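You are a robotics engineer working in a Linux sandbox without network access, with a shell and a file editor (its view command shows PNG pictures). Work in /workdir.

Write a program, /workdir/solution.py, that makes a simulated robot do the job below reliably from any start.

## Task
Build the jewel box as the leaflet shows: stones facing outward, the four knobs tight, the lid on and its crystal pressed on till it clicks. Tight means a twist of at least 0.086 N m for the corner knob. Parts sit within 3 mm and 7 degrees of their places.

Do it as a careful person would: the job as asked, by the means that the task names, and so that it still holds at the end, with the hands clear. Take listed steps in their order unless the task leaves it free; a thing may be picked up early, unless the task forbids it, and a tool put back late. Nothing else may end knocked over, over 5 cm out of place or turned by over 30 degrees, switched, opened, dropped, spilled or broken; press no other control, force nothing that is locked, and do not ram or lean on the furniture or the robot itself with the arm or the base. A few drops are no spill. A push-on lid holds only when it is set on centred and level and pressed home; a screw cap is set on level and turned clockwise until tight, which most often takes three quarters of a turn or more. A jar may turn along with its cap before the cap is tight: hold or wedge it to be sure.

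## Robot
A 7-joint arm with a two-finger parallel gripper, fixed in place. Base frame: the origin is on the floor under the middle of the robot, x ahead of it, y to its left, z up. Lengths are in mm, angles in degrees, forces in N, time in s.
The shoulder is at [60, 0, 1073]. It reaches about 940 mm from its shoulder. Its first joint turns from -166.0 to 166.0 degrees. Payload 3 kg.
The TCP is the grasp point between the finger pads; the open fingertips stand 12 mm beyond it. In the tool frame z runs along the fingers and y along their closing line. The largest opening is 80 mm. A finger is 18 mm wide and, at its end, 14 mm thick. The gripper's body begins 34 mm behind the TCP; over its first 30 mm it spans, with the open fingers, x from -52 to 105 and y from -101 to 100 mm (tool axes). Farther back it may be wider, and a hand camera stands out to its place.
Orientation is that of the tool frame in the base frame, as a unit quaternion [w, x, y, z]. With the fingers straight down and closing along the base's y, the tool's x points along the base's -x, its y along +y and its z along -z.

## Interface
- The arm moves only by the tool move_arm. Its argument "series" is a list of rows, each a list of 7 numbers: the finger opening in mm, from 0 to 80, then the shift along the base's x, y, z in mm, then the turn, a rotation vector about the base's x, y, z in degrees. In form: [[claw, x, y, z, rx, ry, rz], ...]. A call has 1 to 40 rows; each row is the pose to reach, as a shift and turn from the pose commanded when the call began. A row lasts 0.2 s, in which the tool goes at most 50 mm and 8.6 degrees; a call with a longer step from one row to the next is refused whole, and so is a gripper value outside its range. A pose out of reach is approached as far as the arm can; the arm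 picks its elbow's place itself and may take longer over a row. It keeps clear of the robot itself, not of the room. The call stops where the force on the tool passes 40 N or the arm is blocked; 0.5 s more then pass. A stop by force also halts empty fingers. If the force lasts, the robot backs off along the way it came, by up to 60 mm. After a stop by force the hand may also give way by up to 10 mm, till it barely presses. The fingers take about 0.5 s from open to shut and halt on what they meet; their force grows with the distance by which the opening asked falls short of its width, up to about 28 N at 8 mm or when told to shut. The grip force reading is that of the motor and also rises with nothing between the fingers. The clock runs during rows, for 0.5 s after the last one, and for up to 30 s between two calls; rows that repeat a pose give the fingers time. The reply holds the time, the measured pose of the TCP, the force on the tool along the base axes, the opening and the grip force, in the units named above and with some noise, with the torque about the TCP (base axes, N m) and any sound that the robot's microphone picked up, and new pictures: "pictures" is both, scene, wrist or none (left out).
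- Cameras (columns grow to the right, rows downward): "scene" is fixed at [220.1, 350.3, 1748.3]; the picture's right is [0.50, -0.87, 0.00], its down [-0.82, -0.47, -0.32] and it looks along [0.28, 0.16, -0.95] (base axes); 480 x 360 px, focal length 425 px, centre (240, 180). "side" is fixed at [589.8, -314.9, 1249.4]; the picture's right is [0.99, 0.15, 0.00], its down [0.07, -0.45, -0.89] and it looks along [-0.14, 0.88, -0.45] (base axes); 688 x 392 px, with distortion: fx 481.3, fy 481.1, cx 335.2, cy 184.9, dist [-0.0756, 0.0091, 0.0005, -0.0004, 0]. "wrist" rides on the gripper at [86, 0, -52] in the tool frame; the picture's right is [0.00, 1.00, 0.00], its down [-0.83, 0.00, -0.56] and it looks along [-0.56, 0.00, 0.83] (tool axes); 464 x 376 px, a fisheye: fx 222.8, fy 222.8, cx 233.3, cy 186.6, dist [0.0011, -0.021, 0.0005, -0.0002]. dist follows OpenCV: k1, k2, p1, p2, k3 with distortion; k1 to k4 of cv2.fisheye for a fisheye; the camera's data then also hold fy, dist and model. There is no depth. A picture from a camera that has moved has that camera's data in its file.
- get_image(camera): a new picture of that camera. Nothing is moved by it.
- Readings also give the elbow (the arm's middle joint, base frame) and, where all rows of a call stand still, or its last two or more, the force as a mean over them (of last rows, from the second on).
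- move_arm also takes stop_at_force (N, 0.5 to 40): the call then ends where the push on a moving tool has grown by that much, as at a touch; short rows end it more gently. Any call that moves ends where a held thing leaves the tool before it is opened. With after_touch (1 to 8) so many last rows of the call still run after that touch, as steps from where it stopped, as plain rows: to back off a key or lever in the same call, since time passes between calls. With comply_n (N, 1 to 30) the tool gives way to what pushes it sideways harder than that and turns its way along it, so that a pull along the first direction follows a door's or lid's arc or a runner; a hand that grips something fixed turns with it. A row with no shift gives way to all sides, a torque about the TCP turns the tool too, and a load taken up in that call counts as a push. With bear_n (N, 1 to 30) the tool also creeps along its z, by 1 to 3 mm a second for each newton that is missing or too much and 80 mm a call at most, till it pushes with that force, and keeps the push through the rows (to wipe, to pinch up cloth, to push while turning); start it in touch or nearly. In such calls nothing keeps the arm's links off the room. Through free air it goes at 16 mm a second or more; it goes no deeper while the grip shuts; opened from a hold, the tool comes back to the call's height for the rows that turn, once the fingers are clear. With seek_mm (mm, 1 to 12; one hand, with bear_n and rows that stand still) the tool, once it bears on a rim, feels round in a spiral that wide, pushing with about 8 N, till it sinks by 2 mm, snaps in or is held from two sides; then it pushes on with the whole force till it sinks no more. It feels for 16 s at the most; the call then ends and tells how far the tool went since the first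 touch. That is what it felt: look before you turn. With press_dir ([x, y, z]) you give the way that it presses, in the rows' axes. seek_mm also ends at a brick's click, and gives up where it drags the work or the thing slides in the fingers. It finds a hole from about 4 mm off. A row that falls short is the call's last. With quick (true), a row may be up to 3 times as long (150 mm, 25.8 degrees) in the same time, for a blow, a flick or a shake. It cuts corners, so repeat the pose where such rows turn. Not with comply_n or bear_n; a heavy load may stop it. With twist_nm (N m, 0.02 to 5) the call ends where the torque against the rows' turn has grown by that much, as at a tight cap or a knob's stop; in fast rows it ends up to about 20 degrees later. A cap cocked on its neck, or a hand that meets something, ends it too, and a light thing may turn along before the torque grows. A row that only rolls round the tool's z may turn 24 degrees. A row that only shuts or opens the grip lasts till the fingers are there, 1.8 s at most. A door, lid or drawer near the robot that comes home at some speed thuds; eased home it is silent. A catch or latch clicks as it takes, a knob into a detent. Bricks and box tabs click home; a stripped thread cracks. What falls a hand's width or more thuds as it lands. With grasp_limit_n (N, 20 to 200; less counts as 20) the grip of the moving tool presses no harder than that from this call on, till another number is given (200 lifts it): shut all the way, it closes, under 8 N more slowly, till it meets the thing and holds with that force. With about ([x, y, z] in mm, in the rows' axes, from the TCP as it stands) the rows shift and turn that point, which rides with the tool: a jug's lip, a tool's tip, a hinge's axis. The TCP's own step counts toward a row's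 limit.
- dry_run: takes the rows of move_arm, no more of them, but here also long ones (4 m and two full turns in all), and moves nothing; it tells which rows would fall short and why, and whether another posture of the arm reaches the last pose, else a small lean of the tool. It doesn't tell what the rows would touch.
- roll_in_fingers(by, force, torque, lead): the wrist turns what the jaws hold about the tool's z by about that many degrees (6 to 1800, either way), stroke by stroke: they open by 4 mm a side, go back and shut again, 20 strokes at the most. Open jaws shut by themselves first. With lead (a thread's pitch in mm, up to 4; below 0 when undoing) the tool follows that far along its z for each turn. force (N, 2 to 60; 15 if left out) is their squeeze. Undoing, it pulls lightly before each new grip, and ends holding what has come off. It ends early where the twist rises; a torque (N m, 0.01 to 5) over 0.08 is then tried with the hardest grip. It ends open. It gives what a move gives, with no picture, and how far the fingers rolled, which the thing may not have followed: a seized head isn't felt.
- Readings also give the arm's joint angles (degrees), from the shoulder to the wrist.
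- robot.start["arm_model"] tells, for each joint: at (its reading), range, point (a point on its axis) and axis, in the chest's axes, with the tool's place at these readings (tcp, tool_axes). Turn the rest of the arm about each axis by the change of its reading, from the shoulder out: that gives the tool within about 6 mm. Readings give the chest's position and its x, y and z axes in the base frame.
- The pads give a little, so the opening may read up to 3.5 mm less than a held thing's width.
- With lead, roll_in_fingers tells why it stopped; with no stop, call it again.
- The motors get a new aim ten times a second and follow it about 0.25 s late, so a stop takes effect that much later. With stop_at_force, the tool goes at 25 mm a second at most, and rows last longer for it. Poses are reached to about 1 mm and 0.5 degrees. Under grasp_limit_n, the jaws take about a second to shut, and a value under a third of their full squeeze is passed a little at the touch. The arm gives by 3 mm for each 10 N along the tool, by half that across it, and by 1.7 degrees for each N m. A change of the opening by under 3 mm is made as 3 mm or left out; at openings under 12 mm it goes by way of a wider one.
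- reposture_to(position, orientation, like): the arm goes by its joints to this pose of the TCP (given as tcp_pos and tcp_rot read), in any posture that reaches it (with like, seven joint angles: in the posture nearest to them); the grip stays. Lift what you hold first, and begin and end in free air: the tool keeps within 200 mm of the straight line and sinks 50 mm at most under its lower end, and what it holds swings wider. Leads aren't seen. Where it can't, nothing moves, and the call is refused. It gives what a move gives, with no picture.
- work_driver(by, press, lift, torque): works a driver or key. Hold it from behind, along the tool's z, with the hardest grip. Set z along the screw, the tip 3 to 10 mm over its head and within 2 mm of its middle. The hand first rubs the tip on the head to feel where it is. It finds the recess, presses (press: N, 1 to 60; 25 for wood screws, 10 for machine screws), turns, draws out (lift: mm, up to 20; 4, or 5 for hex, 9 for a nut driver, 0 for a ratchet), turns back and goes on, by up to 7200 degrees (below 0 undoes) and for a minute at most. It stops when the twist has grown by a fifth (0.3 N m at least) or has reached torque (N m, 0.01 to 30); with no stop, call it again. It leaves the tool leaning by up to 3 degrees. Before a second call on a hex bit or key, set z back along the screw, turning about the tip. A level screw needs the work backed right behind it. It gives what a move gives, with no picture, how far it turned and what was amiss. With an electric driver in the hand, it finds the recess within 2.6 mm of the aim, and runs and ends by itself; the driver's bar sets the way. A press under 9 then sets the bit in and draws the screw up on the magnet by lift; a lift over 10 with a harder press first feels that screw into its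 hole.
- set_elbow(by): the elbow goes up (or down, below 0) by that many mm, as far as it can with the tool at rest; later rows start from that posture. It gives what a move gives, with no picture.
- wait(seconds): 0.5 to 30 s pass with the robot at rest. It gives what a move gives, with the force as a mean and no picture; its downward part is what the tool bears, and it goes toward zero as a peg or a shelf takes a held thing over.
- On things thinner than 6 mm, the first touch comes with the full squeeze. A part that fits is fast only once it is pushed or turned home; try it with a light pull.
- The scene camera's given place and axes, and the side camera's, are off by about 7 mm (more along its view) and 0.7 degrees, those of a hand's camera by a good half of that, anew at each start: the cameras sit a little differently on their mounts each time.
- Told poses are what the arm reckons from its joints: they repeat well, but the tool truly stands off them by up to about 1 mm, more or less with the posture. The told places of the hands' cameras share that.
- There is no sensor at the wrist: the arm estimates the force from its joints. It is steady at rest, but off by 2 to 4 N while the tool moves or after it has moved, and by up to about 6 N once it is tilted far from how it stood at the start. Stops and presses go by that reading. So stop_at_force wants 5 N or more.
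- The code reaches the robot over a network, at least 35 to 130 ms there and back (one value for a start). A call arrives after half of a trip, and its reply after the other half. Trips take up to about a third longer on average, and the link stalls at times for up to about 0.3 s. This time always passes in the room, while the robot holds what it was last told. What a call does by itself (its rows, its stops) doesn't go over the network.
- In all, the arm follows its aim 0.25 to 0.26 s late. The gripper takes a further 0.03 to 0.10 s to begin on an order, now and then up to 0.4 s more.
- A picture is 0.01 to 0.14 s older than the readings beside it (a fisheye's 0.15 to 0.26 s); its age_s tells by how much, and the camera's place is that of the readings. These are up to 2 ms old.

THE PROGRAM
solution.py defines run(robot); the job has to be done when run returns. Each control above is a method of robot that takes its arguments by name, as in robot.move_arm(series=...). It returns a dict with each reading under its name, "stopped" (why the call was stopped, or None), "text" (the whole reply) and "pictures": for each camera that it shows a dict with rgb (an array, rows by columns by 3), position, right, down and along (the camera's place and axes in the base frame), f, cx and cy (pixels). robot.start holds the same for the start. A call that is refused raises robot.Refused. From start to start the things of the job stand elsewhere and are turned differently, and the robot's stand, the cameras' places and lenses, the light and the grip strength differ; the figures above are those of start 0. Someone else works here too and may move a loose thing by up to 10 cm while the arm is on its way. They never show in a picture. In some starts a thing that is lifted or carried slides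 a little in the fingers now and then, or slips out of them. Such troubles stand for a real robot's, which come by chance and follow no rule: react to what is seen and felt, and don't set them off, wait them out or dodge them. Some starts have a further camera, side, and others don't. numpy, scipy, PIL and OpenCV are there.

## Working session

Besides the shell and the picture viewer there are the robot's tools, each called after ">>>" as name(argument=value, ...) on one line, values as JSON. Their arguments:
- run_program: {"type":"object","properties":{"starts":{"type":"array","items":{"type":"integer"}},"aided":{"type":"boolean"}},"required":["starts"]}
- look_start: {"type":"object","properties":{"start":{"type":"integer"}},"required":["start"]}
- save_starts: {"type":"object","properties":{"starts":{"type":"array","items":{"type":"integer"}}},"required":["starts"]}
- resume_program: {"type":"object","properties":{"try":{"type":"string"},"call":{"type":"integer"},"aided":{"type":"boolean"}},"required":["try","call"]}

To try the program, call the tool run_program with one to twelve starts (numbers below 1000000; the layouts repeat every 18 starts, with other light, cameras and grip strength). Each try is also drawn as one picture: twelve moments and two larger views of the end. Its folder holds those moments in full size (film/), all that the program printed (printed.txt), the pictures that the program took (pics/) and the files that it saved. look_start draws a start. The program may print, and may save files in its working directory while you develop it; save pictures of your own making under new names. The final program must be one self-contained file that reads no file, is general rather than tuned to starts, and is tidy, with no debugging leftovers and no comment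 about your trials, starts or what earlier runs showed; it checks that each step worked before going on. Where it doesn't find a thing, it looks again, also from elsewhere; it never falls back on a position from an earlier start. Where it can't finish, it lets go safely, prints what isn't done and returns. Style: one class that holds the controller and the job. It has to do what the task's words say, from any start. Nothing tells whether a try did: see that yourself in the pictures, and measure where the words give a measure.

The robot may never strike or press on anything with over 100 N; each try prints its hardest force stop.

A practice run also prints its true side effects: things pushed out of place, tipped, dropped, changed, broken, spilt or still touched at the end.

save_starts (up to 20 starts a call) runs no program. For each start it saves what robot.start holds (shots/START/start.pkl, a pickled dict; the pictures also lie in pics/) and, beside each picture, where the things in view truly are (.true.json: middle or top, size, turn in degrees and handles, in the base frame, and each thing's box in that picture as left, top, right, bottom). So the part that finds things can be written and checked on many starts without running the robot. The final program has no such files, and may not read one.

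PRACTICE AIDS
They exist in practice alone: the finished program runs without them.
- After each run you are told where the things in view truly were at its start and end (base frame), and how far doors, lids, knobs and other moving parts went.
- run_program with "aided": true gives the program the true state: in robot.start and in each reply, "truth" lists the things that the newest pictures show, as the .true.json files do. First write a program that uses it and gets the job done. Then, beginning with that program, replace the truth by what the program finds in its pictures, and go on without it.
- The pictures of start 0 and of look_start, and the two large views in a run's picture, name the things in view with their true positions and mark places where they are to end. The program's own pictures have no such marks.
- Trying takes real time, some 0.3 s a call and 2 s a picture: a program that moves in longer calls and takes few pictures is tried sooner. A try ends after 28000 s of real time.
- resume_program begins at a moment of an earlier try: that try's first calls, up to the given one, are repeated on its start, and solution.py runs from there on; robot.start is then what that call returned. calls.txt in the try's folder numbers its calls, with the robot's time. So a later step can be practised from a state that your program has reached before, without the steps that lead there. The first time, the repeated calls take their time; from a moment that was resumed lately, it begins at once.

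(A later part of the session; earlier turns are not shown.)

>>> run_program(starts=[1,5], aided=true)

```text
start 1: the program ran to its end; ended at 2140 s after 516 calls; force stops 0; side effects: none; picture: runs/016_start1/film.png
truly, at the start (base frame, mm): marble base middle [429.0, 350.0, 791.0], turned -42.0 degrees; corner post middle [555.0, 250.0, 776.0], turned 107.0 degrees; corner post middle [600.0, 29.0, 776.0], turned 48.0 degrees; corner post middle [404.0, 95.0, 776.0], turned -161.0 degrees; corner post middle [497.0, 89.0, 776.0], turned 95.0 degrees; long panel middle [193.0, 335.0, 776.0], turned -42.0 degrees; short panel middle [153.0, 493.0, 776.0], turned -42.0 degrees; long panel middle [253.0, 402.0, 776.0], turned -42.0 degrees; short panel middle [214.0, 559.0, 776.0], turned -42.0 degrees; long divider middle [314.0, 468.0, 770.0], turned -42.0 degrees; short divider middle [93.0, 426.0, 770.0], turned -42.0 degrees; jewel box lid middle [307.0, 264.0, 762.0], turned -57.0 degrees; top frame middle [642.0, 157.0, 763.0], turned -42.0 degrees; corner knob middle [383.0, 215.0, 758.0], turned -130.0 degrees; corner knob middle [566.0, 326.0, 758.0], turned -104.0 degrees; corner knob middle [561.0, -9.0, 758.0], turned 170.0 degrees
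truly, at the end (base frame, mm): marble base middle [434.0, 358.0, 791.0], turned -48.0 degrees; corner post middle [502.0, 344.0, 793.0], turned 128.0 degrees; corner post middle [441.0, 289.0, 793.0], turned 39.0 degrees; corner post middle [427.0, 428.0, 793.0], turned -139.0 degrees; corner post middle [367.0, 373.0, 793.0], turned -48.0 degrees; long panel middle [504.0, 416.0, 746.0], turned 133.0 degrees; short panel middle [397.0, 400.0, 793.0], turned -138.0 degrees; long panel middle [404.0, 331.0, 793.0], turned -48.0 degrees; short panel middle [471.0, 317.0, 793.0], turned 43.0 degrees; long divider middle [435.0, 358.0, 787.0], turned -48.0 degrees; short divider middle [435.0, 358.0, 787.0], turned -138.0 degrees; jewel box lid middle [434.0, 359.0, 836.0], turned -48.0 degrees; top frame middle [434.0, 358.0, 824.0], turned -48.0 degrees; corner knob middle [427.0, 428.0, 837.0], turned -148.0 degrees; corner knob middle [441.0, 289.0, 837.0], turned 77.0 degrees; corner knob middle [366.0, 373.0, 837.0], turned -120.0 degrees
Setback: the long panel does not sit as it should.
Setback: the fingers met something on the way to the long panel.
Setback: the fingers met something on the way to the long panel.
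Setback: the long panel does not sit as it should.
Setback: the long panel is no longer where it was seen.
Setback: the knob is no longer where it was seen.
The jewel box is built.
time 2140.2 3993

start 5: the program ran to its end; ended at 432 s after 144 calls; force stops 0; side effects: none; picture: runs/016_start5/film.png
truly, at the start (base frame, mm): marble base middle [335.0, 464.0, 791.0], turned -48.0 degrees; corner post middle [340.0, 91.0, 750.0], turned -61.0 degrees; corner post middle [284.0, 279.0, 776.0], turned 28.0 degrees; corner post middle [180.0, 321.0, 776.0], turned -15.0 degrees; corner post middle [358.0, 198.0, 776.0], turned -85.0 degrees; long panel middle [99.0, 472.0, 776.0], turned -48.0 degrees; short panel middle [74.0, 632.0, 776.0], turned -48.0 degrees; long panel middle [165.0, 532.0, 776.0], turned -48.0 degrees; short panel middle [141.0, 693.0, 776.0], turned -48.0 degrees; long divider middle [232.0, 593.0, 770.0], turned -48.0 degrees; short divider middle [8.0, 571.0, 770.0], turned -48.0 degrees; jewel box lid middle [224.0, 363.0, 762.0], turned -48.0 degrees; top frame middle [529.0, 251.0, 763.0], turned -48.0 degrees; corner knob middle [479.0, 179.0, 758.0], turned -89.0 degrees; corner knob middle [432.0, 484.0, 750.0], turned 115.0 degrees; corner knob middle [366.0, 128.0, 758.0], turned -132.0 degrees
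truly, at the end (base frame, mm): marble base middle [335.0, 464.0, 791.0], turned -48.0 degrees; corner post middle [445.0, 123.0, 758.0], turned -121.0 degrees; corner post middle [404.0, 450.0, 793.0], turned 132.0 degrees; corner post middle [328.0, 534.0, 793.0], turned -138.0 degrees; corner post middle [268.0, 478.0, 793.0], turned -48.0 degrees; long panel middle [99.0, 472.0, 776.0], turned -48.0 degrees; short panel middle [74.0, 632.0, 776.0], turned -48.0 degrees; long panel middle [165.0, 532.0, 776.0], turned -48.0 degrees; short panel middle [141.0, 693.0, 776.0], turned -48.0 degrees; long divider middle [232.0, 593.0, 770.0], turned -48.0 degrees; short divider middle [8.0, 571.0, 770.0], turned -48.0 degrees; jewel box lid middle [224.0, 363.0, 762.0], turned -48.0 degrees; top frame middle [529.0, 251.0, 763.0], turned -48.0 degrees; corner knob middle [479.0, 179.0, 758.0], turned -89.0 degrees; corner knob middle [499.0, 149.0, 758.0], turned 85.0 degrees; corner knob middle [366.0, 128.0, 758.0], turned -132.0 degrees
Setback: the post is no longer where it was seen.
Setback: the post is no longer where it was seen.
Setback: the post is no longer where it was seen.
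Setback: the post is no longer where it was seen.
Setback: the post is no longer where it was seen.
Setback: the post is no longer where it was seen.
Not done: post, long panel, long panel, short panel, short panel, long divider, short divider, frame, knob, knob, knob, knob, lid, crystal.
time 431.8 397
```

```bash
cd /workdir && cut -c1-230 runs/016_start1/out.txt | sed -n '1,175p'
```

```text
  13 !! None None [128.8 375.4 959.8] [ 0.8  0.2 -1.8] [ 65.1 -14.6  13.  150.7  10.1  52.7  22.7] ['out of reach, approached as far as the arm can: row 1'] 
  37 !! None None [433.6 346.6 874.2] [-0.9 -0.6 -1.9] [  63.8   13.4  -20.3  135.5    8.6   32.2 -106.2] ['out of reach, approached as far as the arm can: row 1'] 
  42 !! None None [433.4 345.9 872.9] [-0.3 -0.6 -1.5] [ 78.4  15.5 -34.4 135.2  16.7  33.2 -21.8] ['out of reach, approached as far as the arm can: row 1'] 
  46 !! None None [434.1 346.1 873.9] [-2.   1.3 -0.1] [ 85.4  17.1 -41.2 134.8  20.4  34.1  65.6] ['out of reach, approached as far as the arm can: row 1'] 
  54 !! None None [416.4 364.5 869. ] [ 0.3 -0.7 -1.8] [ 81.9  18.4 -30.  131.4 -28.8  41.3 -56.7] ['out of reach, approached as far as the arm can: row 1'] 
  57 seen base True 0.76 moved 4 [ 5.8  0.2 -1.3] yaw -1.9 tilt 1/0 
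  57 mount [ 4.3  3.4  2.6  0.4  0.2 -0.1] base [ 1.  -0.  -0.5] yaw -0.3 tilt 0/0 parts 18 t 72 
  57 == post:0 t 73 
  92 !! None None [557.3 249.  863.4] [ 1.8  0.3 -0.5] [ 49.6  21.5 -22.6 126.   14.4  34.7 -65.2] ['out of reach, approached as far as the arm can: row 1'] 
  96 seen post True 0.72 moved 1 [ 1.7 -0.1 -0.5] yaw -2.6 tilt 0/0 
  96 plan 0.20 
  98 !! None None [557.5 249.1 863.8] [-0.3  0.2 -1.3] [ 40.8  20.5 -14.  125.7   8.5  34.9  59.1] ['out of reach, approached as far as the arm can: row 1'] 
 102 pre 0.85 1.00 [-0.4  0.5  1.8] 
 111 grip 0.00 0.85 0.85  TRUE [ 1.1 -0.4 -1. ] yaw 0.4 tilt 0/1
 111 base 0.93 0.78 0.62 [ 0.3  0.1 -0.1] 
 118 lower 0.37 [ 0.   0.1 -0.2] [-0.3  0.1 -0.2]  TRUE [ 1.2 -0.3 -0.6] yaw 0.4 tilt 0/0
 122 !! None None [498.7 342.3 855.2] [-0.1  0.1 -0.7] [ 16.2  22.5  21.2 125.7 -14.3  34.1 -89.5] ['out of reach, approached as far as the arm can: row 1'] 
 125 !! None None [430.  350.5 874. ] [-1.  -1.9 -0.3] [  11.1   14.8   31.2  135.2  -14.2   32.9 -120.1] ['out of reach, approached as far as the arm can: row 1'] 
 131 base 0.89 0.71 0.59 [-0.1  0.2  0.1] 
 131 verify True 0.54 [-0.1  0.2  1.3  0.2 -0.1  0.2] 0 
 131 == post:1 t 135 
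 142 seen post True 0.74 moved 1 [ 0.8 -0.3 -0.5] yaw 0.2 tilt 0/0 
 142 plan 1.50 
 144 !! None None [403.2  94.5 863.4] [ 0.3  0.2 -0.5] [  35.6   -6.6  -21.9  164.3   -5.7   21.9 -171.2] ['out of reach, approached as far as the arm can: row 1'] 
 147 pre 0.93 1.00 [-0.5  0.7 -0.2] 
 154 !! None None [404.9  94.6 860.5] [ 1.  -0.3 -1.8] [ 36.2  -5.6 -22.3 163.8  -6.1  21.7 -89.4] ['out of reach, approached as far as the arm can: row 1'] 
 157 grip 0.00 0.93 0.93  TRUE [ 0.4 -0.1 -0.9] yaw -0.1 tilt 0/0
 157 base 0.91 0.76 0.69 [ 0.3 -0.5 -0. ] 
 163 lower 0.14 [-0.3  0.   0.1] [-1.4 -0.8 -0.6]  TRUE [ 0.2  0.  -0.9] yaw -0.2 tilt 0/0
 174 base 0.90 0.72 0.56 [-0.2  0.2 -0.1] 
 174 verify True 0.87 [0.1 0.3 0.8 0.  0.2 0.4] 0 
 174 == post:2 t 186 
 178 !! None None [498.1  87.6 864.3] [-0.3 -1.  -0.7] [ 53.2   7.8 -40.1 147.7  10.7  26.4  57.4] ['out of reach, approached as far as the arm can: row 1'] 
 183 !! None None [498.3  87.9 862.8] [ 0.  -0.9 -1.2] [ 36.4   6.7 -24.  147.8   5.2  26.  -58.6] ['out of reach, approached as far as the arm can: row 1'] 
 187 seen post True 0.72 moved 1 [ 0.8 -0.7 -0.5] yaw 0.7 tilt 0/0 
 187 plan 1.51 
 189 pre 0.81 1.00 [-0.5 -0.1 -0.2] 
 201 grip 0.00 0.84 0.84  TRUE [-0.  -0.4 -0.6] yaw -0.4 tilt 0/0
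 201 base 0.93 0.78 0.56 [-0.4 -0.2  0.3] 
 208 lower 0.04 [-0.3 -0.1 -0.1] [-1.3 -0.2 -2.1]  TRUE [-0.4 -0.8 -1. ] yaw -0.4 tilt 0/0
 218 base 0.88 0.72 0.56 [ 0.1  0.1 -0.1] 
 218 verify True 0.72 [-0.1  0.2  1.2 -0.1  0.4 -0.6] 0 
 218 == post:3 t 234 
 220 !! None None [430.  349.6 873.9] [-0.2  0.  -1.3] [  20.2   13.5   22.4  135.6   -9.5   32.3 -123.4] ['out of reach, approached as far as the arm can: row 1'] 
 230 seen post True 0.74 moved 0 [ 1.  -0.8 -0.5] yaw -0.1 tilt 0/0 
 230 plan 0.20 
 232 !! None None [601.   27.6 863.1] [ 0.3  0.8 -0.5] [ 15.6  18.4 -12.3 129.1   7.4  33.   59.8] ['out of reach, approached as far as the arm can: row 1'] 
 236 pre 0.80 1.00 [ 0.2 -0.1 -0.4] 
 245 grip 0.00 0.84 0.84  TRUE [ 0.8 -0.5 -0.3] yaw -0.1 tilt 0/0
 245 base 0.86 0.74 0.55 [ 0.5 -0.4 -0.1] 
 252 lower 0.37 [0.1 0.4 0.3] [ 0.4  0.6 -0.6]  TRUE [ 0.1  0.3 -0.6] yaw -0.1 tilt 0/1
 256 !! None None [444.2 282.3 855.4] [-0.5 -0.7 -1.4] [ 15.   11.8  20.1 141.9  -8.8  27.3  -5.3] ['out of reach, approached as far as the arm can: row 1'] 
 263 base 0.87 0.71 0.55 [ 0.1  0.1 -0. ] 
 263 verify True 0.76 [-0.1  0.4  1.5  0.1  0.1 -0.6] 0 
 263 == long panel:4 t 286 
 265 !! None None [430.3 350.  873.5] [-0.8  0.8 -0.9] [  16.9   14.    25.6  135.6  -10.9   32.1 -122.2] ['out of reach, approached as far as the arm can: row 1'] 
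 269 !! None None [254.1 401.9 862.6] [ 0.7 -0.7 -0.7] [  21.9    8.2   40.5  147.7  -12.3   26.5 -166.1] ['out of reach, approached as far as the arm can: row 1'] 
 274 !! None None [253.8 401.2 862.7] [-1.1 -1.7 -0.2] [ 34.9   6.8  28.1 148.1  -7.5  25.8 -49.6] ['out of reach, approached as far as the arm can: row 1'] 
 278 seen long panel True 0.84 moved 0 [ 1.  -0.5 -1. ] yaw -0.5 tilt 0/0 
 278 plan 0.35 
 283 pre 0.62 1.00 [ 0.9 -0.6 -0. ] 
 290 !! None None [254.  401.1 859.3] [ 0.4 -0.6 -1.9] [ 29.4   8.   33.2 147.7  -9.9  26.1 -66.4] ['out of reach, approached as far as the arm can: row 1'] 
 292 grip 5.00 0.67 0.70  TRUE [ 1.2 -0.8  0. ] yaw -0.3 tilt 0/0
 292 base 0.85 0.73 0.51 [-0.6  0.5  0.1] 
 299 lower 0.50 [0.4 0.4 0. ] [-1.4 -0.2  0.4]  TRUE [ 0.9 -0.8 -1. ] yaw -0.3 tilt 0/0
 303 !! None None [402.  320.5 854.3] [-1.1 -0.7 -0.2] [ 17.9  11.3  23.9 143.3 -10.2  26.8 -87.2] ['out of reach, approached as far as the arm can: row 1'] 
 306 !! None None [430.3 349.2 873.9] [ 0.  -0.4 -0.8] [  12.    14.5   30.3  135.6  -13.9   32.3 -120.1] ['out of reach, approached as far as the arm can: row 1'] 
 312 base 0.80 0.67 0.54 [ 0.2  0.2 -0. ] 
 312 verify True 0.58 [ 0.6  0.6 -0.2  0.2 -0.5 -0.1] None 
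 312 == long panel:5 t 346 
 315 !! None None [194.1 335.  862.2] [-0.2 -0.9 -0.6] [ 46.5  -5.6  23.1 163.2   5.7  22.1  60.7] ['out of reach, approached as far as the arm can: row 1'] 
 323 seen long panel True 0.78 moved 0 [ 0.3  0.2 -1. ] yaw -0.5 tilt 0/0 
 323 plan 2.87 
 327 pre 0.47 1.00 [ 1.1 -0.8 -0.5] 
 340 grip 7.00 0.58 0.60  TRUE [ 0.  -0.1 -0.7] yaw -0.5 tilt 0/0
 340 base 0.73 0.65 0.48 [0.3 0.1 0.1] 
 347 lower 0.50 [0.3 0.5 0. ] [-1.7 -0.9  0.9]  TRUE [ 0.1 -0.1 -1. ] yaw -0.3 tilt 0/0
 358 base 0.76 0.64 0.55 [ 0.2 -0.1 -0. ] 
 358 verify True 0.61 [ 0.4  0.4  0.1  0.3  0.2 -0.2] 180 
 358 SETBACK the long panel does not sit as it should [429.9 350.2 873.3] [  17.4   14.    25.2  135.4  -11.5   32.6 -121.5] .6, -121.5] | elbow: [191.9, 78.1, 1362.0] | joints allow a turn about the tool's z of: [250.0, -120.0] |
 361 == long panel:5 t 412 
 362 !! None None [429.6 349.6 937.6] [-1.  -0.3 -1.6] [  15.5    5.3   27.9  134.4   -4.1   41.2 -126.7] ['out of reach, approached as far as the arm can: row 1'] 
 365 !! None None [458.8 381.8 879.7] [-1.3  0.3 -1. ] [  16.2   19.5   27.2  126.6  -14.3   36.9 -164.9] ['out of reach, approached as far as the arm can: row 1'] 
 373 seen long panel False 0.52 moved 1 [ 0.4 -0.  -2. ] yaw 179.4 tilt 1/0 
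 380 seen long panel True 0.54 moved 20 [ 10.1   6.7 -18. ] yaw 179.6 tilt 0/0 
 380 plan 2.01 
 383 pre 0.00 0.42 [-0.1 -1.9  0.1] 
 384 SETBACK the fingers met something on the way to the long panel [468.9 387.9 832.7] [ 29.6  25.4  13.4 124.  -11.2  31.8 -86.6] [[1.0, 0.0, 0.0], [0.0, 1.0, 0.0], [0.0, 0.0, 1.0]] | stopped in row 3: the force on the tool chan
 386 == long panel:5 t 439 
 402 seen long panel True 0.36 moved 3 [  9.7   3.5 -18. ] yaw -179.1 tilt 0/0 
 402 plan 3.05 
 404 !! None None [467.5 387.1 877. ] [-0.2 -1.7 -0.9] [  31.7   19.4   11.7  124.7   -6.5   36.5 -170.1] ['out of reach, approached as far as the arm can: row 1'] 
 408 pre 0.00 0.41 [0.3 0.  0.4] 
 409 SETBACK the fingers met something on the way to the long panel [468.2 385.2 832.5] [ 43.6  24.3  -0.2 124.9  -0.1  30.7 -95.8] [[1.0, 0.0, 0.0], [0.0, 1.0, 0.0], [0.0, 0.0, 1.0]] | stopped in row 3: the force on the tool chan
 411 == long panel:5 t 464 
 425 seen long panel True 0.41 moved 1 [  8.7   3.  -18. ] yaw 179.7 tilt 0/0 
 425 plan 3.36 
 427 !! None None [467.8 384.4 862.6] [-2.  -1.3 -0.5] [ 66.1  22.2 -22.3 124.9  14.   35.3  55.6] ['out of reach, approached as far as the arm can: row 1'] 
 428 pre 0.00 0.39 [-0.3 -0.4 -0.6] 
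 436 !! None None [456.3 392.9 859.8] [-0.9 -0.5 -1.1] [ 50.5  20.6  -5.6 125.6   3.7  33.9  84.4] ['out of reach, approached as far as the arm can: row 1'] 
 442 grip 0.00 0.60 0.60  TRUE [ -2.9   2.9 -18. ] yaw -179.6 tilt 0/0
 442 base 0.68 0.64 0.41 [ 2.5  2.4 -0.4] 
 442 FINDBASE 
 443 !! None None [467.9 371.9 902.6] [-0.3 -0.5 -0.3] [ 19.7  15.9  22.7 126.4  -9.9  39.4 -88.2] ['out of reach, approached as far as the arm can: row 1'] 
 460 !! None None [430.3 349.7 888.7] [-1.2 -0.6 -1.5] [  12.3   12.3   30.4  135.3  -11.2   34.6 -166.9] ['out of reach, approached as far as the arm can: row 1'] 
 462 !! None None [432.4 352.7 888.6] [-1.2 -1.6 -1.3] [  12.4   12.9   30.4  134.6  -11.6   34.8 -167.1] ['out of reach, approached as far as the arm can: row 1'] 
 471 base 0.83 0.69 0.57 [ 0.  -0.2 -0. ] 
 477 grip 0.00 0.56 0.56  TRUE [ -2.1   2.2 -17.1] yaw 179.9 tilt 0/0
 477 base 0.76 0.69 0.46 [ 0.2  0.2 -0. ] 
 482 lower 39.00 [0.  1.  0.1] [0.1 0.5 0.6]  TRUE [ -2.2   2.9 -17.5] yaw -179.6 tilt 0/0
 499 seek -0.66, 1.11, 7.14] | ft_torque: [-0.32, -0.38, -0.06] | opening: 3.9 | finger_force: 37.8 | joint angles: [19.8, 24.6, 21.9, 125.4, -17.6, 32.2, -85.9] | elbow: [239.0, 97.1, 1328.1] | joints allow a turn about the tool'
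 500 lower 33.59 [0.7 3.8 3.7] [-1.1  0.6  0.3]  TRUE [ -1.8   1.7 -16.9] yaw 180.0 tilt 1/8
 511 !! stopped in row 3: it sank and bears again, or is held from two sides; the commanded pose is now the measured one None [473.  380.3 788.1] [-0.5  0.6  0.6] [ 14.7  34.3  25.4 121.8 -13.8  30.1 -94.4] [] 
 511 seek 4.7, 34.3, 25.4, 121.8, -13.8, 30.1, -94.4] | elbow: [283.0, 95.1, 1292.1] | joints allow a turn about the tool's z of: [260.0, -140.0] | the tool went since the first touch: [1.5, 2.2, -51.0] | chest position: [-0.0, -0
 512 lower -7.89 [-2.3  8.3  5.7] [-0.1  0.  -1.6]  TRUE [ -4.5   3.3 -16.6] yaw -180.0 tilt 7/1
 516 !! None None [473.5 380.5 851.9] [ 0.5  1.4 -3.3] [  22.6   23.8   18.6  123.3   -0.3   36.3 -102.9] ['out of reach, approached as far as the arm can: row 1'] 
 520 !! None None [432.8 352.7 873.8] [ 0.1  0.5 -1.9] [  20.5   14.1   22.1  134.8   -9.8   32.5 -123. ] ['out of reach, approached as far as the arm can: row 1'] 
 525 base 0.70 0.61 0.50 [ 1.1 -1.2 -1.7] 
 525 verify True 0.46 [ 0.1  0.1 -1.1 -0.8 -0.3 -0.8] 180 
 525 SETBACK the long panel does not sit as it should [432.9 352.9 873.5] [ 39.5  13.1   3.8 134.8  -1.3  32.   20.5] 2.0, 20.5] | elbow: [174.0, 101.1, 1361.9] | joints allow a turn about the tool's z of: [140.0, -270.0] | chest 
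 528 == long panel:5 t 711 
 538 seen long panel True 0.44 moved 23 [ -2.1  12.6 -19.4] yaw -4.7 tilt 4/0 
 538 plan 3.28 
 540 !! None None [462.2 382.4 879. ] [-1.6 -0.8 -1.7] [  25.1   18.7   18.2  126.3   -9.4   36.  -168.3] ['out of reach, approached as far as the arm can: row 1'] 
 549 pre 0.00 0.74 [ 0.  -0.3 -0.9] 
 549 SETBACK the long panel is no longer where it was seen [462.2 399.9 834.7] [ 67.8  26.8 -21.7 123.3   9.4  32.2  82. ] 32.2, 82.0] | elbow: [168.0, 183.9, 1319.8] | joints allow a turn about the tool's z of: [70.0, -330.0] | c
 551 == long panel:5 t 727 
 552 !! None None [462.4 399.5 904.3] [-1.   0.9 -1.1] [ 69.9  18.2 -24.5 123.4   4.4  40.2  84.8] ['out of reach, approached as far as the arm can: row 1'] 
 562 seen long panel True 0.49 moved 2 [ -4.1  12.1 -18. ] yaw -2.4 tilt 0/0 
 562 plan 1.86 
 564 !! None None [464.3 398.8 865.1] [-0.8 -0.5 -1.7] [  22.3   22.8   22.1  123.5  -14.7   35.7 -164.8] ['out of reach, approached as far as the arm can: row 1'] 
 573 pre 0.00 0.48 [ 0.   0.3 -0.8] 
 580 !! None None [461.7 398.3 859.5] [ 0.  -0.6 -2.5] [ 66.2  23.2 -21.1 123.7  13.9  35.6  74.5] ['out of reach, approached as far as the arm can: row 1'] 
 586 grip 1.00 0.50 0.50  TRUE [  8.3  -7.8 -17.4] yaw -0.4 tilt 0/0
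 586 base 0.62 0.67 0.24 [ 0.8  2.9 -1.8] 
 586 FINDBASE 
 613 base 0.84 0.69 0.55 [-0.1 -0.2  0.1] 
 617 grip 0.00 0.50 0.50  TRUE [  7.2  -8.5 -17.3] yaw -0.5 tilt 0/0
 617 base 0.74 0.67 0.44 [ 0.2  0.6 -0.3] 
 622 lower 50.90 [ 0.2 -0.1  0.1] [-1.4 -1.  -0.7]  TRUE [  7.1  -8.7 -18.6] yaw -0.3 tilt 0/5
 627 !! stopped in row 3: it sank and bears again, or is held from two sides; the commanded pose is now the measured one None [468.2 383.4 842.2] [-0.4 -0.9 -0.2] [  32.7   23.4    9.1  125.     9.9   32.3 -100.1] [] 
 627 seek 2.7, 23.4, 9.1, 125.0, 9.9, 32.3, -100.1] | elbow: [221.0, 118.9, 1331.1] | joints allow a turn about the tool's z of: [250.0, -150.0] | the tool went since the first touch: [2.4, -0.9, -11.1] | chest position: [-0.0, -0
 628 lower 35.01 [-1.6  3.9  1.2] [-0.2  0.  -0.4]  TRUE [  5.9  -5.7 -21.8] yaw -0.2 tilt 9/20
 633 !! stopped in row 3: it sank and bears again, or is held from two sides; the commanded pose is now the measured one None [471.5 384.2 820.9] [-1.1  0.   1. ] [  24.7   27.5   15.7  123.5   19.4   31.5 -108.7] [] 
 633 seek .7, 27.5, 15.7, 123.5, 19.4, 31.5, -108.7] | elbow: [246.9, 111.0, 1317.0] | joints allow a turn about the tool's z of: [250.0, -150.0] | the tool went since the first touch: [1.9, 0.9, -17.1] | chest position: [-0.0, -0
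 634 lower 16.54 [-2.   9.7 -0.9] [-1.6  0.5  2.1]  TRUE [  2.9  -3.1 -22.2] yaw -0.2 tilt 17/29
 651 seek [-0.04, -0.03, 7.64] | ft_torque: [0.08, 0.2, -0.09] | opening: 3.9 | finger_force: 38.0 | joint angles: [22.1, 29.3, 17.8, 121.4, 18.7, 33.1, -111.3] | elbow: [256.9, 106.8, 1309.8] | joints allow a turn about the tool'
 652 lower 14.49 [ 3.6 14.5  1.5] [ 1.  -0.3  3.3]  TRUE [  3.2  -2.8 -22.5] yaw 0.3 tilt 19/31
 665 !! stopped in row 3: it sank and bears again, or is held from two sides; the commanded pose is now the measured one None [483.  380.  804.2] [-0.2 -1.  -0.1] [  20.3   31.7   18.4  120.2   16.    33.6 -114.5] [] 
 665 seek 3, 31.7, 18.4, 120.2, 16.0, 33.6, -114.5] | elbow: [269.0, 105.0, 1300.9] | joints allow a turn about the tool's z of: [260.0, -140.0] | the tool went since the first touch: [4.3, -8.8, -14.7] | chest position: [-0.0, -0
 666 lower 0.06 [7.6 5.1 5.5] [-0.9 -1.7  0.5]  TRUE [  3.6  -2.5 -22.8] yaw 0.3 tilt 19/30
 678 base 0.68 0.59 0.55 [0.5 0.7 0. ] 
 678 verify True 0.29 [ 0.   0.  -0.4 -0.4 -0.1 -0.4] 0 
 678 == short panel:6 t 1011 
 686 !! None None [217.5 563.2 862.8] [-0.7 -0.1 -1.2] [ 67.9  23.7   6.4 120.   -3.6  36.4 -52.7] ['out of reach, approached as far as the arm can: row 1'] 
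 690 seen short panel True 0.80 moved 4 [ 1.1  0.8 -1. ] yaw -1.8 tilt 0/0 
 690 plan 1.99 
 692 !! None None [216.5 563.6 864.3] [-1.  -0.9  0.7] [  62.    23.9   12.5  120.1   -8.3   36.4 -169.4] ['out of reach, approached as far as the arm can: row 1'] 
 695 pre 0.54 1.00 [ 1.2 -1.1 -0.4] 
 705 grip 3.00 0.72 0.75  TRUE [ 1.  -0.4 -0.2] yaw 0.3 tilt 0/0
 705 base 0.69 0.60 0.57 [0.9 0.9 0.2] 
 709 lower 56.50 [ 0.4 -0.5  0.2] [-0.8 -0.5  3.3]  TRUE [0.3 0.6 0. ] yaw -0.2 tilt 0/0
 718 !! stopped in row 3: it sank and bears again, or is held from two sides; the commanded pose is now the measured one None [471.9 316.2 807.4] [-0.9 -2.5  0.6] [  46.9   23.5   -8.5  132.1    6.9   25.7 -190.2] [] 
 718 seek 6.9, 23.5, -8.5, 132.1, 6.9, 25.7, -190.2] | elbow: [206.1, 137.9, 1329.9] | joints allow a turn about the tool's z of: [350.0, -60.0] | the tool went since the first touch: [-1.6, 0.6, -55.7] | chest position: [-0.0, -0
 719 lower 1.01 [-1.5 -0.7  1.4] [-1.6 -2.4  1.2]  TRUE [ 0.6 -0.2 -0.5] yaw 0.1 tilt 1/0
 730 base 0.64 0.54 0.51 [ 0.1 -0.  -0.2] 
 730 verify True 0.57 [-0.7  0.7 -1.1  0.6  1.1  1.1] None 
 730 == short panel:7 t 1093 
 732 !! None None [436.  358.2 873.2] [-1.6 -0.2 -0.7] [ 59.7  14.4 -15.6 133.7   6.8  32.6  15.2] ['out of reach, approached as far as the arm can: row 1'] 
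 743 seen short panel True 0.83 moved 1 [ 1.2  0.1 -1. ] yaw -0.7 tilt 0/0 
 743 plan 0.35 
 744 !! None None [153.8 492.8 862.6] [-0.8  0.3 -1.1] [  49.3   15.    28.6  137.   -14.4   30.4 -164.6] ['out of reach, approached as far as the arm can: row 1'] 
 748 pre 0.54 1.00 [ 1.6 -0.7 -1. ] 
 758 grip 1.00 0.66 0.66  TRUE [ 0.3 -0.6 -0.7] yaw -0.1 tilt 0/0
 758 base 0.64 0.57 0.50 [ 0.1  0.2 -0.1] 
```

View /workdir/runs/016_start1/film.png

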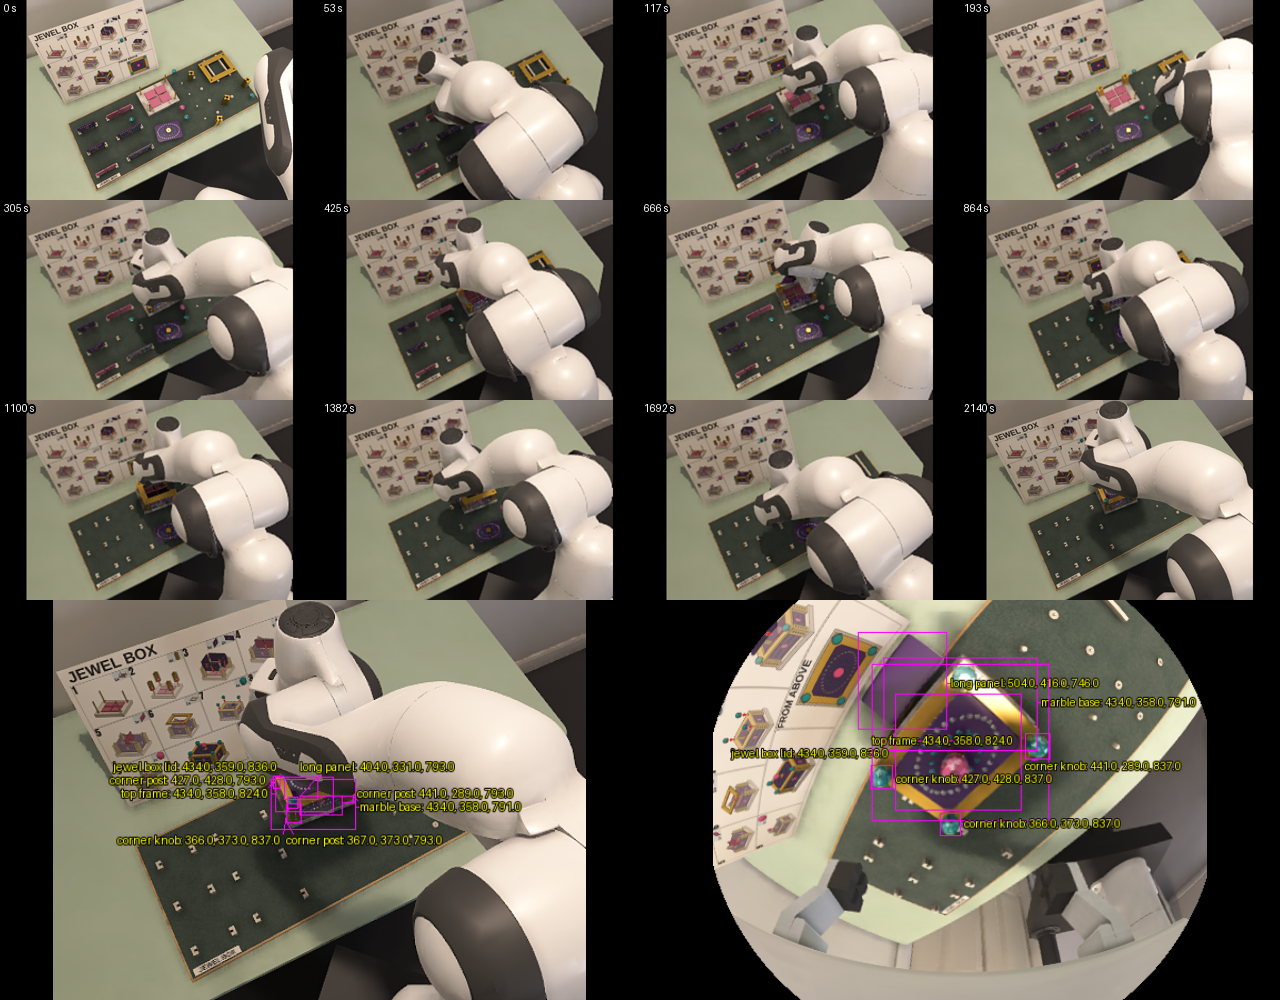

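```bash
cd /workdir && grep -v '!! None None' runs/016_start1/out.txt | cut -c1-170 | sed -n '/short panel:7/,$p'; grep -n -B1 -A1 set_elbow runs/016_start1/calls.txt | head -12 | cut -c1-200
```

```text
 730 == short panel:7 t 1093 
 743 seen short panel True 0.83 moved 1 [ 1.2  0.1 -1. ] yaw -0.7 tilt 0/0 
 743 plan 0.35 
 748 pre 0.54 1.00 [ 1.6 -0.7 -1. ] 
 758 grip 1.00 0.66 0.66  TRUE [ 0.3 -0.6 -0.7] yaw -0.1 tilt 0/0
 758 base 0.64 0.57 0.50 [ 0.1  0.2 -0.1] 
 762 lower 56.50 [ 1.  -0.5 -0.1] [-0.8  1.4  0.2]  TRUE [ 0.4 -0.7  0. ] yaw 0.5 tilt 0/0
 772 !! stopped in row 3: it sank and bears again, or is held from two sides; the commanded pose is now the measured one None [395.1 399.4 806.9] [ 1.5  0.1 -1.9] [ 58.9 
 772 seek : [58.9, 23.5, -8.0, 132.8, 6.4, 23.5, 3.9] | elbow: [174.1, 166.0, 1330.0] | joints allow a turn about the tool's z of: [150.0, -260.0] | the tool went since t
 773 lower 0.51 [-2.1  0.3  0.4] [ 0.6  0.7 -1. ]  TRUE [ 0.1  0.  -1. ] yaw -0.1 tilt 1/0
 783 base 0.62 0.52 0.49 [ 0.  -0.1 -0.1] 
 783 verify True 0.52 [-0.9  1.  -2.1 -0.  -0.2 -0. ] None 
 783 == long divider:8 t 1180 
 795 seen long divider True 0.89 moved 1 [ 0.6 -0.2 -0.5] yaw -0.3 tilt 0/0 
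 795 plan 0.65 
 801 pre 0.76 1.00 [ 0.4 -0.3  0. ] 
 809 grip 2.00 0.93 0.93  TRUE [ 0.1 -0.3 -0.5] yaw -0.3 tilt 0/0
 809 base 0.55 0.50 0.49 [-1.2 -0.3 -0.2] 
 816 lower 0.60 [-0.3  0.1  0.3] [ 0.7 -0.5  0.2]  TRUE [ 0.1 -0.1 -0.4] yaw -0.3 tilt 0/0
 827 base 0.62 0.52 0.49 [ 0.2  0.2 -0. ] 
 827 verify True 0.96 [ 0.1  0.3  0.8 -0.  -0.1  0.1] 0 
 827 == short divider:9 t 1238 
 839 seen short divider True 0.88 moved 0 [ 0.5  0.6 -0.5] yaw -0.5 tilt 0/0 
 839 plan 6.06 
 846 pre 0.71 1.00 [ 0.8 -0.6  0.1] 
 858 grip 20.00 0.91 0.94  TRUE [ 0.1 -0.  -0.6] yaw -0.3 tilt 0/0
 858 base 0.65 0.54 0.44 [-0.1  0.2 -0.2] 
 865 lower 0.67 [0.1 0.1 0.3] [-1.9 -2.8  1.8]  TRUE [ 0.3  0.1 -0.3] yaw -0.3 tilt 0/0
 875 base 0.61 0.52 0.49 [ 0.1 -0.   0.1] 
 875 verify True 0.93 [-0.1  0.1  0.4  0.5  0.3  0.1] 0 
 875 == frame:10 t 1291 
 887 seen frame True 0.92 moved 0 [ 1.3 -0.8 -0.5] yaw -0.4 tilt 0/0 
 887 plan 0.20 
 895 pre 0.93 0.92 [-0.4  0.5 -0.1] 
 903 grip 0.00 0.91 0.91  TRUE [ 1.  -0.8 -0.6] yaw -0.4 tilt 0/0
 903 base 0.55 0.58 0.67 [ 0.  -0.2 -0. ] 
 907 lower 0.37 [-0.1  0.4  0.2] [-0.2 -0.6 -1.7]  TRUE [ 1.3 -0.8 -0.6] yaw -0.4 tilt 0/0
 920 base 0.67 0.63 0.46 [0.2 0.1 0.1] 
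 920 verify True 0.86 [-1.   0.1  0.9 -0.3  0.1  0. ] 0 
 920 == knob:11 t 1339 
 935 seen knob True 0.82 moved 2 at [304.6 415.9 758.2] tilt 0 
 935 plan 2.83 
 942 pre 0.83 1.00 [ 0.1 -0.2 -0.1] 
 950 grip 0.00 0.84 0.84  TRUE at [503.8 342.2 871.7] tilt 0
 950 base 0.71 0.65 0.58 [-0.1 -0.  -0.1] 
 954 lower 5.76 [ 0.1  0.3 -0. ] [ 0.7 -1.6  1.3]  TRUE at [503.4 343.2 841.8] tilt 0
 962 roll 150.00 None 846.10  
 962 height 0.72 4.88 
1023 roll 1010.00 None 843.60  
1024 height 0.76 3.26 
1100 roll 981.00 the twist at the wrist rose to the torque asked for 842.90  
1111 roll 2.00 the twist at the wrist rose to the torque asked for 842.90  
1112 height 0.70 0.98 
1121 base 0.73 0.66 0.48 [0.3 1.3 0.2] 
1121 verify True 0.61 [-0.5  0.7  1.8 -0.   0.2  0.2] 0 
1121 == knob:12 t 1888 
1134 seen knob True 0.83 moved 1 [ 1.  -0.2  0.3] yaw 129.7 tilt 0/0 
1134 plan 3.66 
1139 pre 0.82 1.00 [ 0.  -0.1 -0.1] 
1147 grip 0.00 0.80 0.80  TRUE [ 0.8 -0.4 -0.2] yaw 129.2 tilt 0/1
1147 base 0.79 0.70 0.39 [-0.7 -0.1  0.1] 
1152 lower 5.91 [-0.3  1.  -0.3] [0.  0.6 1.2]  TRUE [ 0.7 -0.6 -0.1] yaw 129.2 tilt 0/0
1159 roll 150.00 None 846.60  
1160 height 0.84 5.32 
1230 roll 1100.00 None 844.10  
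1230 height 0.81 3.48 
1306 roll 915.00 the twist at the wrist rose to the torque asked for 842.20  
1317 roll 2.00 the twist at the wrist rose to the torque asked for 842.20  
1318 height 0.72 4.06 
1343 roll -400.00 None 843.50  
1344 height 0.80 0.93 
1371 roll 390.00 the twist at the wrist rose to the torque asked for 840.50  
1382 roll 2.00 the twist at the wrist rose to the torque asked for 840.50  
1383 height 0.69 4.56 
1419 roll -400.00 None 841.50  
1420 height 0.66 4.65 
1450 roll 404.00 the twist at the wrist rose to the torque asked for 844.60  
1461 roll 2.00 the twist at the wrist rose to the torque asked for 844.60  
1462 height 0.68 -0.21 
1473 base 0.71 0.67 0.52 [0.1 1.9 0.5] 
1473 verify True 0.68 [-0.6  1.4  0.9  0.  -0.  -0.3] 0 
1473 == knob:13 t 2733 
1486 seen knob True 0.84 moved 0 [ 0.8 -0.4  0.1] yaw -169.2 tilt 0/0 
1486 plan 2.74 
1491 pre 0.00 1.00 [-0.6  0.2 -0. ] 
1491 SETBACK the knob is no longer where it was seen [561.5  -9.6 798.2] [ 15.5  23.5 -14.5 135.7  15.1  22.2  17.2] 22.2, 17.2] | elbow: [257.0, 33.1, 1330.9] | joints a
1493 == knob:13 t 2750 
1504 seen knob True 0.83 moved 83 [ 1.3 -0.1  0. ] yaw -171.3 tilt 0/0 
1504 plan 2.75 
1513 pre 0.85 1.00 [ 0.1 -0.2  0. ] 
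1523 grip 0.00 0.86 0.86  TRUE [0.2 1.1 0.1] yaw -172.6 tilt 0/0
1523 base 0.76 0.66 0.48 [ 0.1  0.9 -0.1] 
1527 lower 5.31 [ 0.5 -0.5 -0.2] [ 0.1 -1.8 -3.4]  TRUE [ 0.1 -0.5 -0.7] yaw 177.4 tilt 0/0
1535 roll 150.00 None 848.50  
1536 height 0.86 4.46 
1596 roll 910.00 None 845.20  
1598 height 0.81 3.11 
1657 roll 900.00 None 841.50  
1658 height 0.69 0.61 
1692 roll 209.00 the twist at the wrist rose to the torque asked for 840.50  
1704 roll 2.00 the twist at the wrist rose to the torque asked for 840.50  
1705 height 0.81 0.37 
1715 base 0.72 0.64 0.53 [-0.6 -0.   0. ] 
1715 verify True 0.76 [-0.9  0.4  0.7  0.1 -0.1 -0. ] 0 
1715 == knob:14 t 3241 
1729 seen knob True 0.80 moved 1 [ 1.3 -0.9 -0.2] yaw 104.6 tilt 0/0 
1729 plan 5.45 
1740 pre 0.75 1.00 [-0.5 -0.1  0.1] 
1753 grip 0.00 0.72 0.72  TRUE [ 0.4 -0.4 -0.6] yaw 104.5 tilt 0/0
1753 base 0.76 0.67 0.61 [-0.4  0.6  0. ] 
1758 lower 6.74 [ 0.  -0.8 -0.1] [-0.1  0.8  0.5]  TRUE [ 0.7 -0.4  0.8] yaw 88.6 tilt 0/0
1772 roll 150.00 None 847.20  
1772 height 0.73 5.19 
1841 roll 1130.00 None 843.10  
1842 height 0.82 3.51 
1907 roll 852.00 the twist at the wrist rose to the torque asked for 844.00  
1919 roll 17.00 the twist at the wrist rose to the torque asked for 844.00  
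1920 height 0.57 4.82 
1946 roll -400.00 None 845.00  
1947 height 0.67 4.27 
1974 roll 392.00 the twist at the wrist rose to the torque asked for 844.30  
1987 roll 22.00 the twist at the wrist rose to the torque asked for 844.30  
1988 height 0.60 0.25 
1997 base 0.72 0.60 0.58 [-0.  -1.3  0.2] 
1997 verify True 0.66 [ 0.1 -0.8  0.9 -0.1  0.  -0.2] 0 
1997 == lid:15 t 3847 
2014 seen lid True 0.90 moved 1 [ 0.3 -0.3 -0.5] yaw -0.1 tilt 0/0 
2014 plan 6.72 
2019 pre 0.83 0.98 [ 0.4  0.4 -0.3] 
2029 grip 1.00 0.82 0.82  TRUE [ 0.5  0.7 -0.8] yaw -0.7 tilt 0/0
2029 base 0.78 0.66 0.68 [-0.6 -0.8  0.2] 
2034 lower -0.50 [ 0.1  0.5 -0. ] [ 1.   0.4 -0.6]  TRUE [ 1.   1.2 -0.5] yaw -0.2 tilt 0/0
2046 base 0.84 0.67 0.89 [ 0.3 -0.6  0.1] 
2046 verify True 0.87 [ 0.4 -0.2 -0.1 -0.2 -0.2  0.1] 0 
2046 == crystal:16 t 3894 
2066 seen crystal True 0.84 moved 1 at [417.7 242.7 759.1] tilt 0 
2066 plan inf 
2066 regrasp 3.45 0.00 0 
2075 pre 0.79 1.00 [-0.1 -0.1  0.3] 
2102 seen crystal True 0.84 moved 0 at [539.8  10.6 759.4] tilt 0 
2102 plan 0.35 
2111 pre 0.87 1.00 [ 0.  -0.   0.6] 
2120 grip 0.00 0.84 0.84  TRUE at [434.3 358.4 888.8] tilt 0
2120 base 0.83 0.68 0.94 [ 0.  -0.2  0.1] 
2124 lower 1.77 [-0.3  0.2 -0.2] [-1.4  1.   1.3]  TRUE at [434.8 358.7 855.6] tilt 0
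2126 !! None snap [435.3 358.8 857.4] [-9.7 -7.  30.1] [ 27.   16.7  16.  133.7  -9.   30.2  -6.6] [] 
2126 press -0.23 snap 
2137 base 0.81 0.65 0.88 [0.2 0.  0. ] 
2137 verify True 0.83 [ 0.   0.1  0.3 -0.   0.   0. ] 0 
3-3 11.9 s move_arm
4:4 13.3 s set_elbow
5-5 16.8 s move_arm
--
10-10 36.3 s move_arm
11:11 37.3 s set_elbow
12-12 40.5 s move_arm
13:13 41.5 s set_elbow
14-14 44.7 s move_arm
15:15 45.9 s set_elbow
16-16 50.7 s move_arm
17-17 53.5 s move_arm
```

```bash
cd /workdir && grep -v '!! None None' runs/016_start5/out.txt | cut -c1-150; nproc; free -g | head -2
```

```text
  53 seen base True 0.81 moved 2 [2.4 1.  4.8] yaw -0.3 tilt 0/0 
  53 mount [ 3.7 -1.8  1.2  0.4 -0.3  0.4] base [ 0.5  0.3 -0.5] yaw 0.1 tilt 0/0 parts 18 t 64 
  53 shut in knob 
  92 seen knob True 0.71 moved 2 [-0.1 -0.5 -0. ] yaw -115.6 tilt 0/0 
  92 regrasp 13.80 0.00 0 
  92 regrasp 13.80 0.00 0 
 102 pre 0.66 1.00 [-0.1  0.3 -0.1] 
 115 == post:0 t 119 
 127 seen post True 0.81 moved 1 [ 0.1  0.2 -0.5] yaw -0.5 tilt 0/0 
 127 plan 1.50 
 134 pre 0.83 1.00 [0.  0.4 0.4] 
 144 grip 0.00 0.86 0.86  TRUE [-0.4 -0.1 -0.8] yaw 0.5 tilt 0/0
 144 base 0.91 0.76 0.56 [ 0.1 -0.1  0.1] 
 151 lower 0.46 [-0.   0.3  0.2] [ 1.3 -1.   3.1]  TRUE [-0.5  0.5 -0.5] yaw 0.4 tilt 0/0
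 162 base 0.88 0.70 0.56 [-0.1  0.   0.1] 
 162 verify True 0.53 [ 0.7 -0.6  1.4 -0.3 -0.3 -0.5] 0 
 162 == post:1 t 167 
 174 seen post True 0.78 moved 1 [ 0.3  0.6 -0.5] yaw -0.1 tilt 0/0 
 174 plan 2.25 
 178 pre 0.89 1.00 [-1.  -0.2  0.1] 
 190 grip 0.00 0.91 0.91  TRUE [-0.7 -0.7 -0.6] yaw -0.1 tilt 0/0
 190 base 0.89 0.75 0.62 [-1.3 -0.  -0.5] 
 196 lower 0.70 [-0.5  0.1 -0. ] [2.7 0.3 2.3]  TRUE [-0.3 -0.6 -0.4] yaw -0.1 tilt 0/0
 209 base 0.86 0.70 0.53 [0.3 0.2 0.2] 
 209 verify True 0.75 [-0.9  0.6  1.4  0.3  0.7  1.3] 0 
 209 == post:2 t 220 
 220 seen post True 0.80 moved 1 [ 0.6  0.4 -0.5] yaw -1.3 tilt 0/0 
 220 plan 1.47 
 225 pre 0.91 1.00 [-0.4  1.1  0.9] 
 233 grip 0.00 0.93 0.93  TRUE [-0.2  0.3 -0.2] yaw -0.1 tilt 0/1
 233 base 0.91 0.76 0.60 [ 0.3 -0.9 -0.1] 
 240 lower 0.35 [ 0.2 -0.1 -0.2] [ 2.1 -1.1 -1.1]  TRUE [-0.4  0.  -0.7] yaw -0.2 tilt 0/0
 252 base 0.84 0.69 0.51 [0.3 0.1 0.1] 
 252 verify True 0.68 [-0.   0.1  1.5 -0.1  0.1 -0.9] 0 
 252 == post:3 t 271 
 266 seen post True 0.90 moved 1 [-0.5 -0.  -0.5] yaw 179.9 tilt 90/90 
 266 regrasp 33.24 90.00 0 
 274 pre 0.91 1.00 [0.8 0.3 0.3] 
 297 seen post True 0.88 moved 0 [ 0.4 -0.1 -0.5] yaw 179.3 tilt 90/90 
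 297 regrasp 8.47 90.00 -90.00 
 302 pre 0.22 1.00 [-0.2  0.4  0.4] 
 302 SETBACK the post is no longer where it was seen [431.5 131.7 797.2] [  34.9   14.6   -5.   153.1 -106.7   40.9  -15.9] 40.9, -15.9] | elbow: [194
 304 == post:3 t 311 
 319 seen post True 0.88 moved 0 [ 0.5  0.3 -0.5] yaw 179.7 tilt 90/90 
 319 regrasp 9.05 90.00 -90.00 
 323 pre 0.21 1.00 [-0.7 -0.4 -0.1] 
 323 SETBACK the post is no longer where it was seen [430.7 132.  797.9] [  36.3   14.5   -6.1  153.3 -107.    41.   -15.2] 41.0, -15.2] | elbow: [193
 325 == post:3 t 326 
 341 seen post True 0.88 moved 0 [ 0.4 -0.1 -0.5] yaw 179.5 tilt 90/90 
 341 regrasp 8.50 90.00 -90.00 
 345 pre 0.24 1.00 [-0.5  0.2  0.1] 
 345 SETBACK the post is no longer where it was seen [431.8 131.6 797.5] [  40.4   14.8  -10.3  153.  -106.9   39.8  -15.2] 39.8, -15.2] | elbow: [190
 347 == post:3 t 341 
 362 seen post True 0.87 moved 0 [ 0.6 -0.2 -0.5] yaw 179.4 tilt 90/90 
 362 regrasp 8.59 90.00 -90.00 
 371 pre 0.23 1.00 [-0.7  0.1  0.2] 
 371 SETBACK the post is no longer where it was seen [431.3 131.4 796.8] [  67.8   18.7  -36.6  152.2 -104.2   32.3  -13. ] 2.3, -13.0] | elbow: [168.
 373 == post:3 t 358 
 390 seen post True 0.87 moved 0 [ 0.4 -0.1 -0.5] yaw 179.5 tilt 90/90 
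 390 regrasp 8.67 90.00 -90.00 
 399 pre 0.21 1.00 [-0.3  0.2  0.2] 
 399 SETBACK the post is no longer where it was seen [431.  131.9 797.1] [113.1  67.6 -74.8 155.6 -64.9 -18.3 -26.2] 18.3, -26.2] | elbow: [16.1, 308.
 402 == post:3 t 377 
 419 seen post True 0.87 moved 0 [ 0.5 -0.1 -0.5] yaw 179.4 tilt 90/90 
 419 regrasp 8.40 90.00 -90.00 
 430 pre 0.21 1.00 [-0.5  0.3  0.4] 
 430 SETBACK the post is no longer where it was seen [431.5 131.6 797.7] [  85.7   25.6  -53.6  151.5 -103.4   23.7   -9.2] 23.7, -9.2] | elbow: [139.
2
               total        used        free      shared  buff/cache   available
Mem:               3           0           3           0           0           3
```

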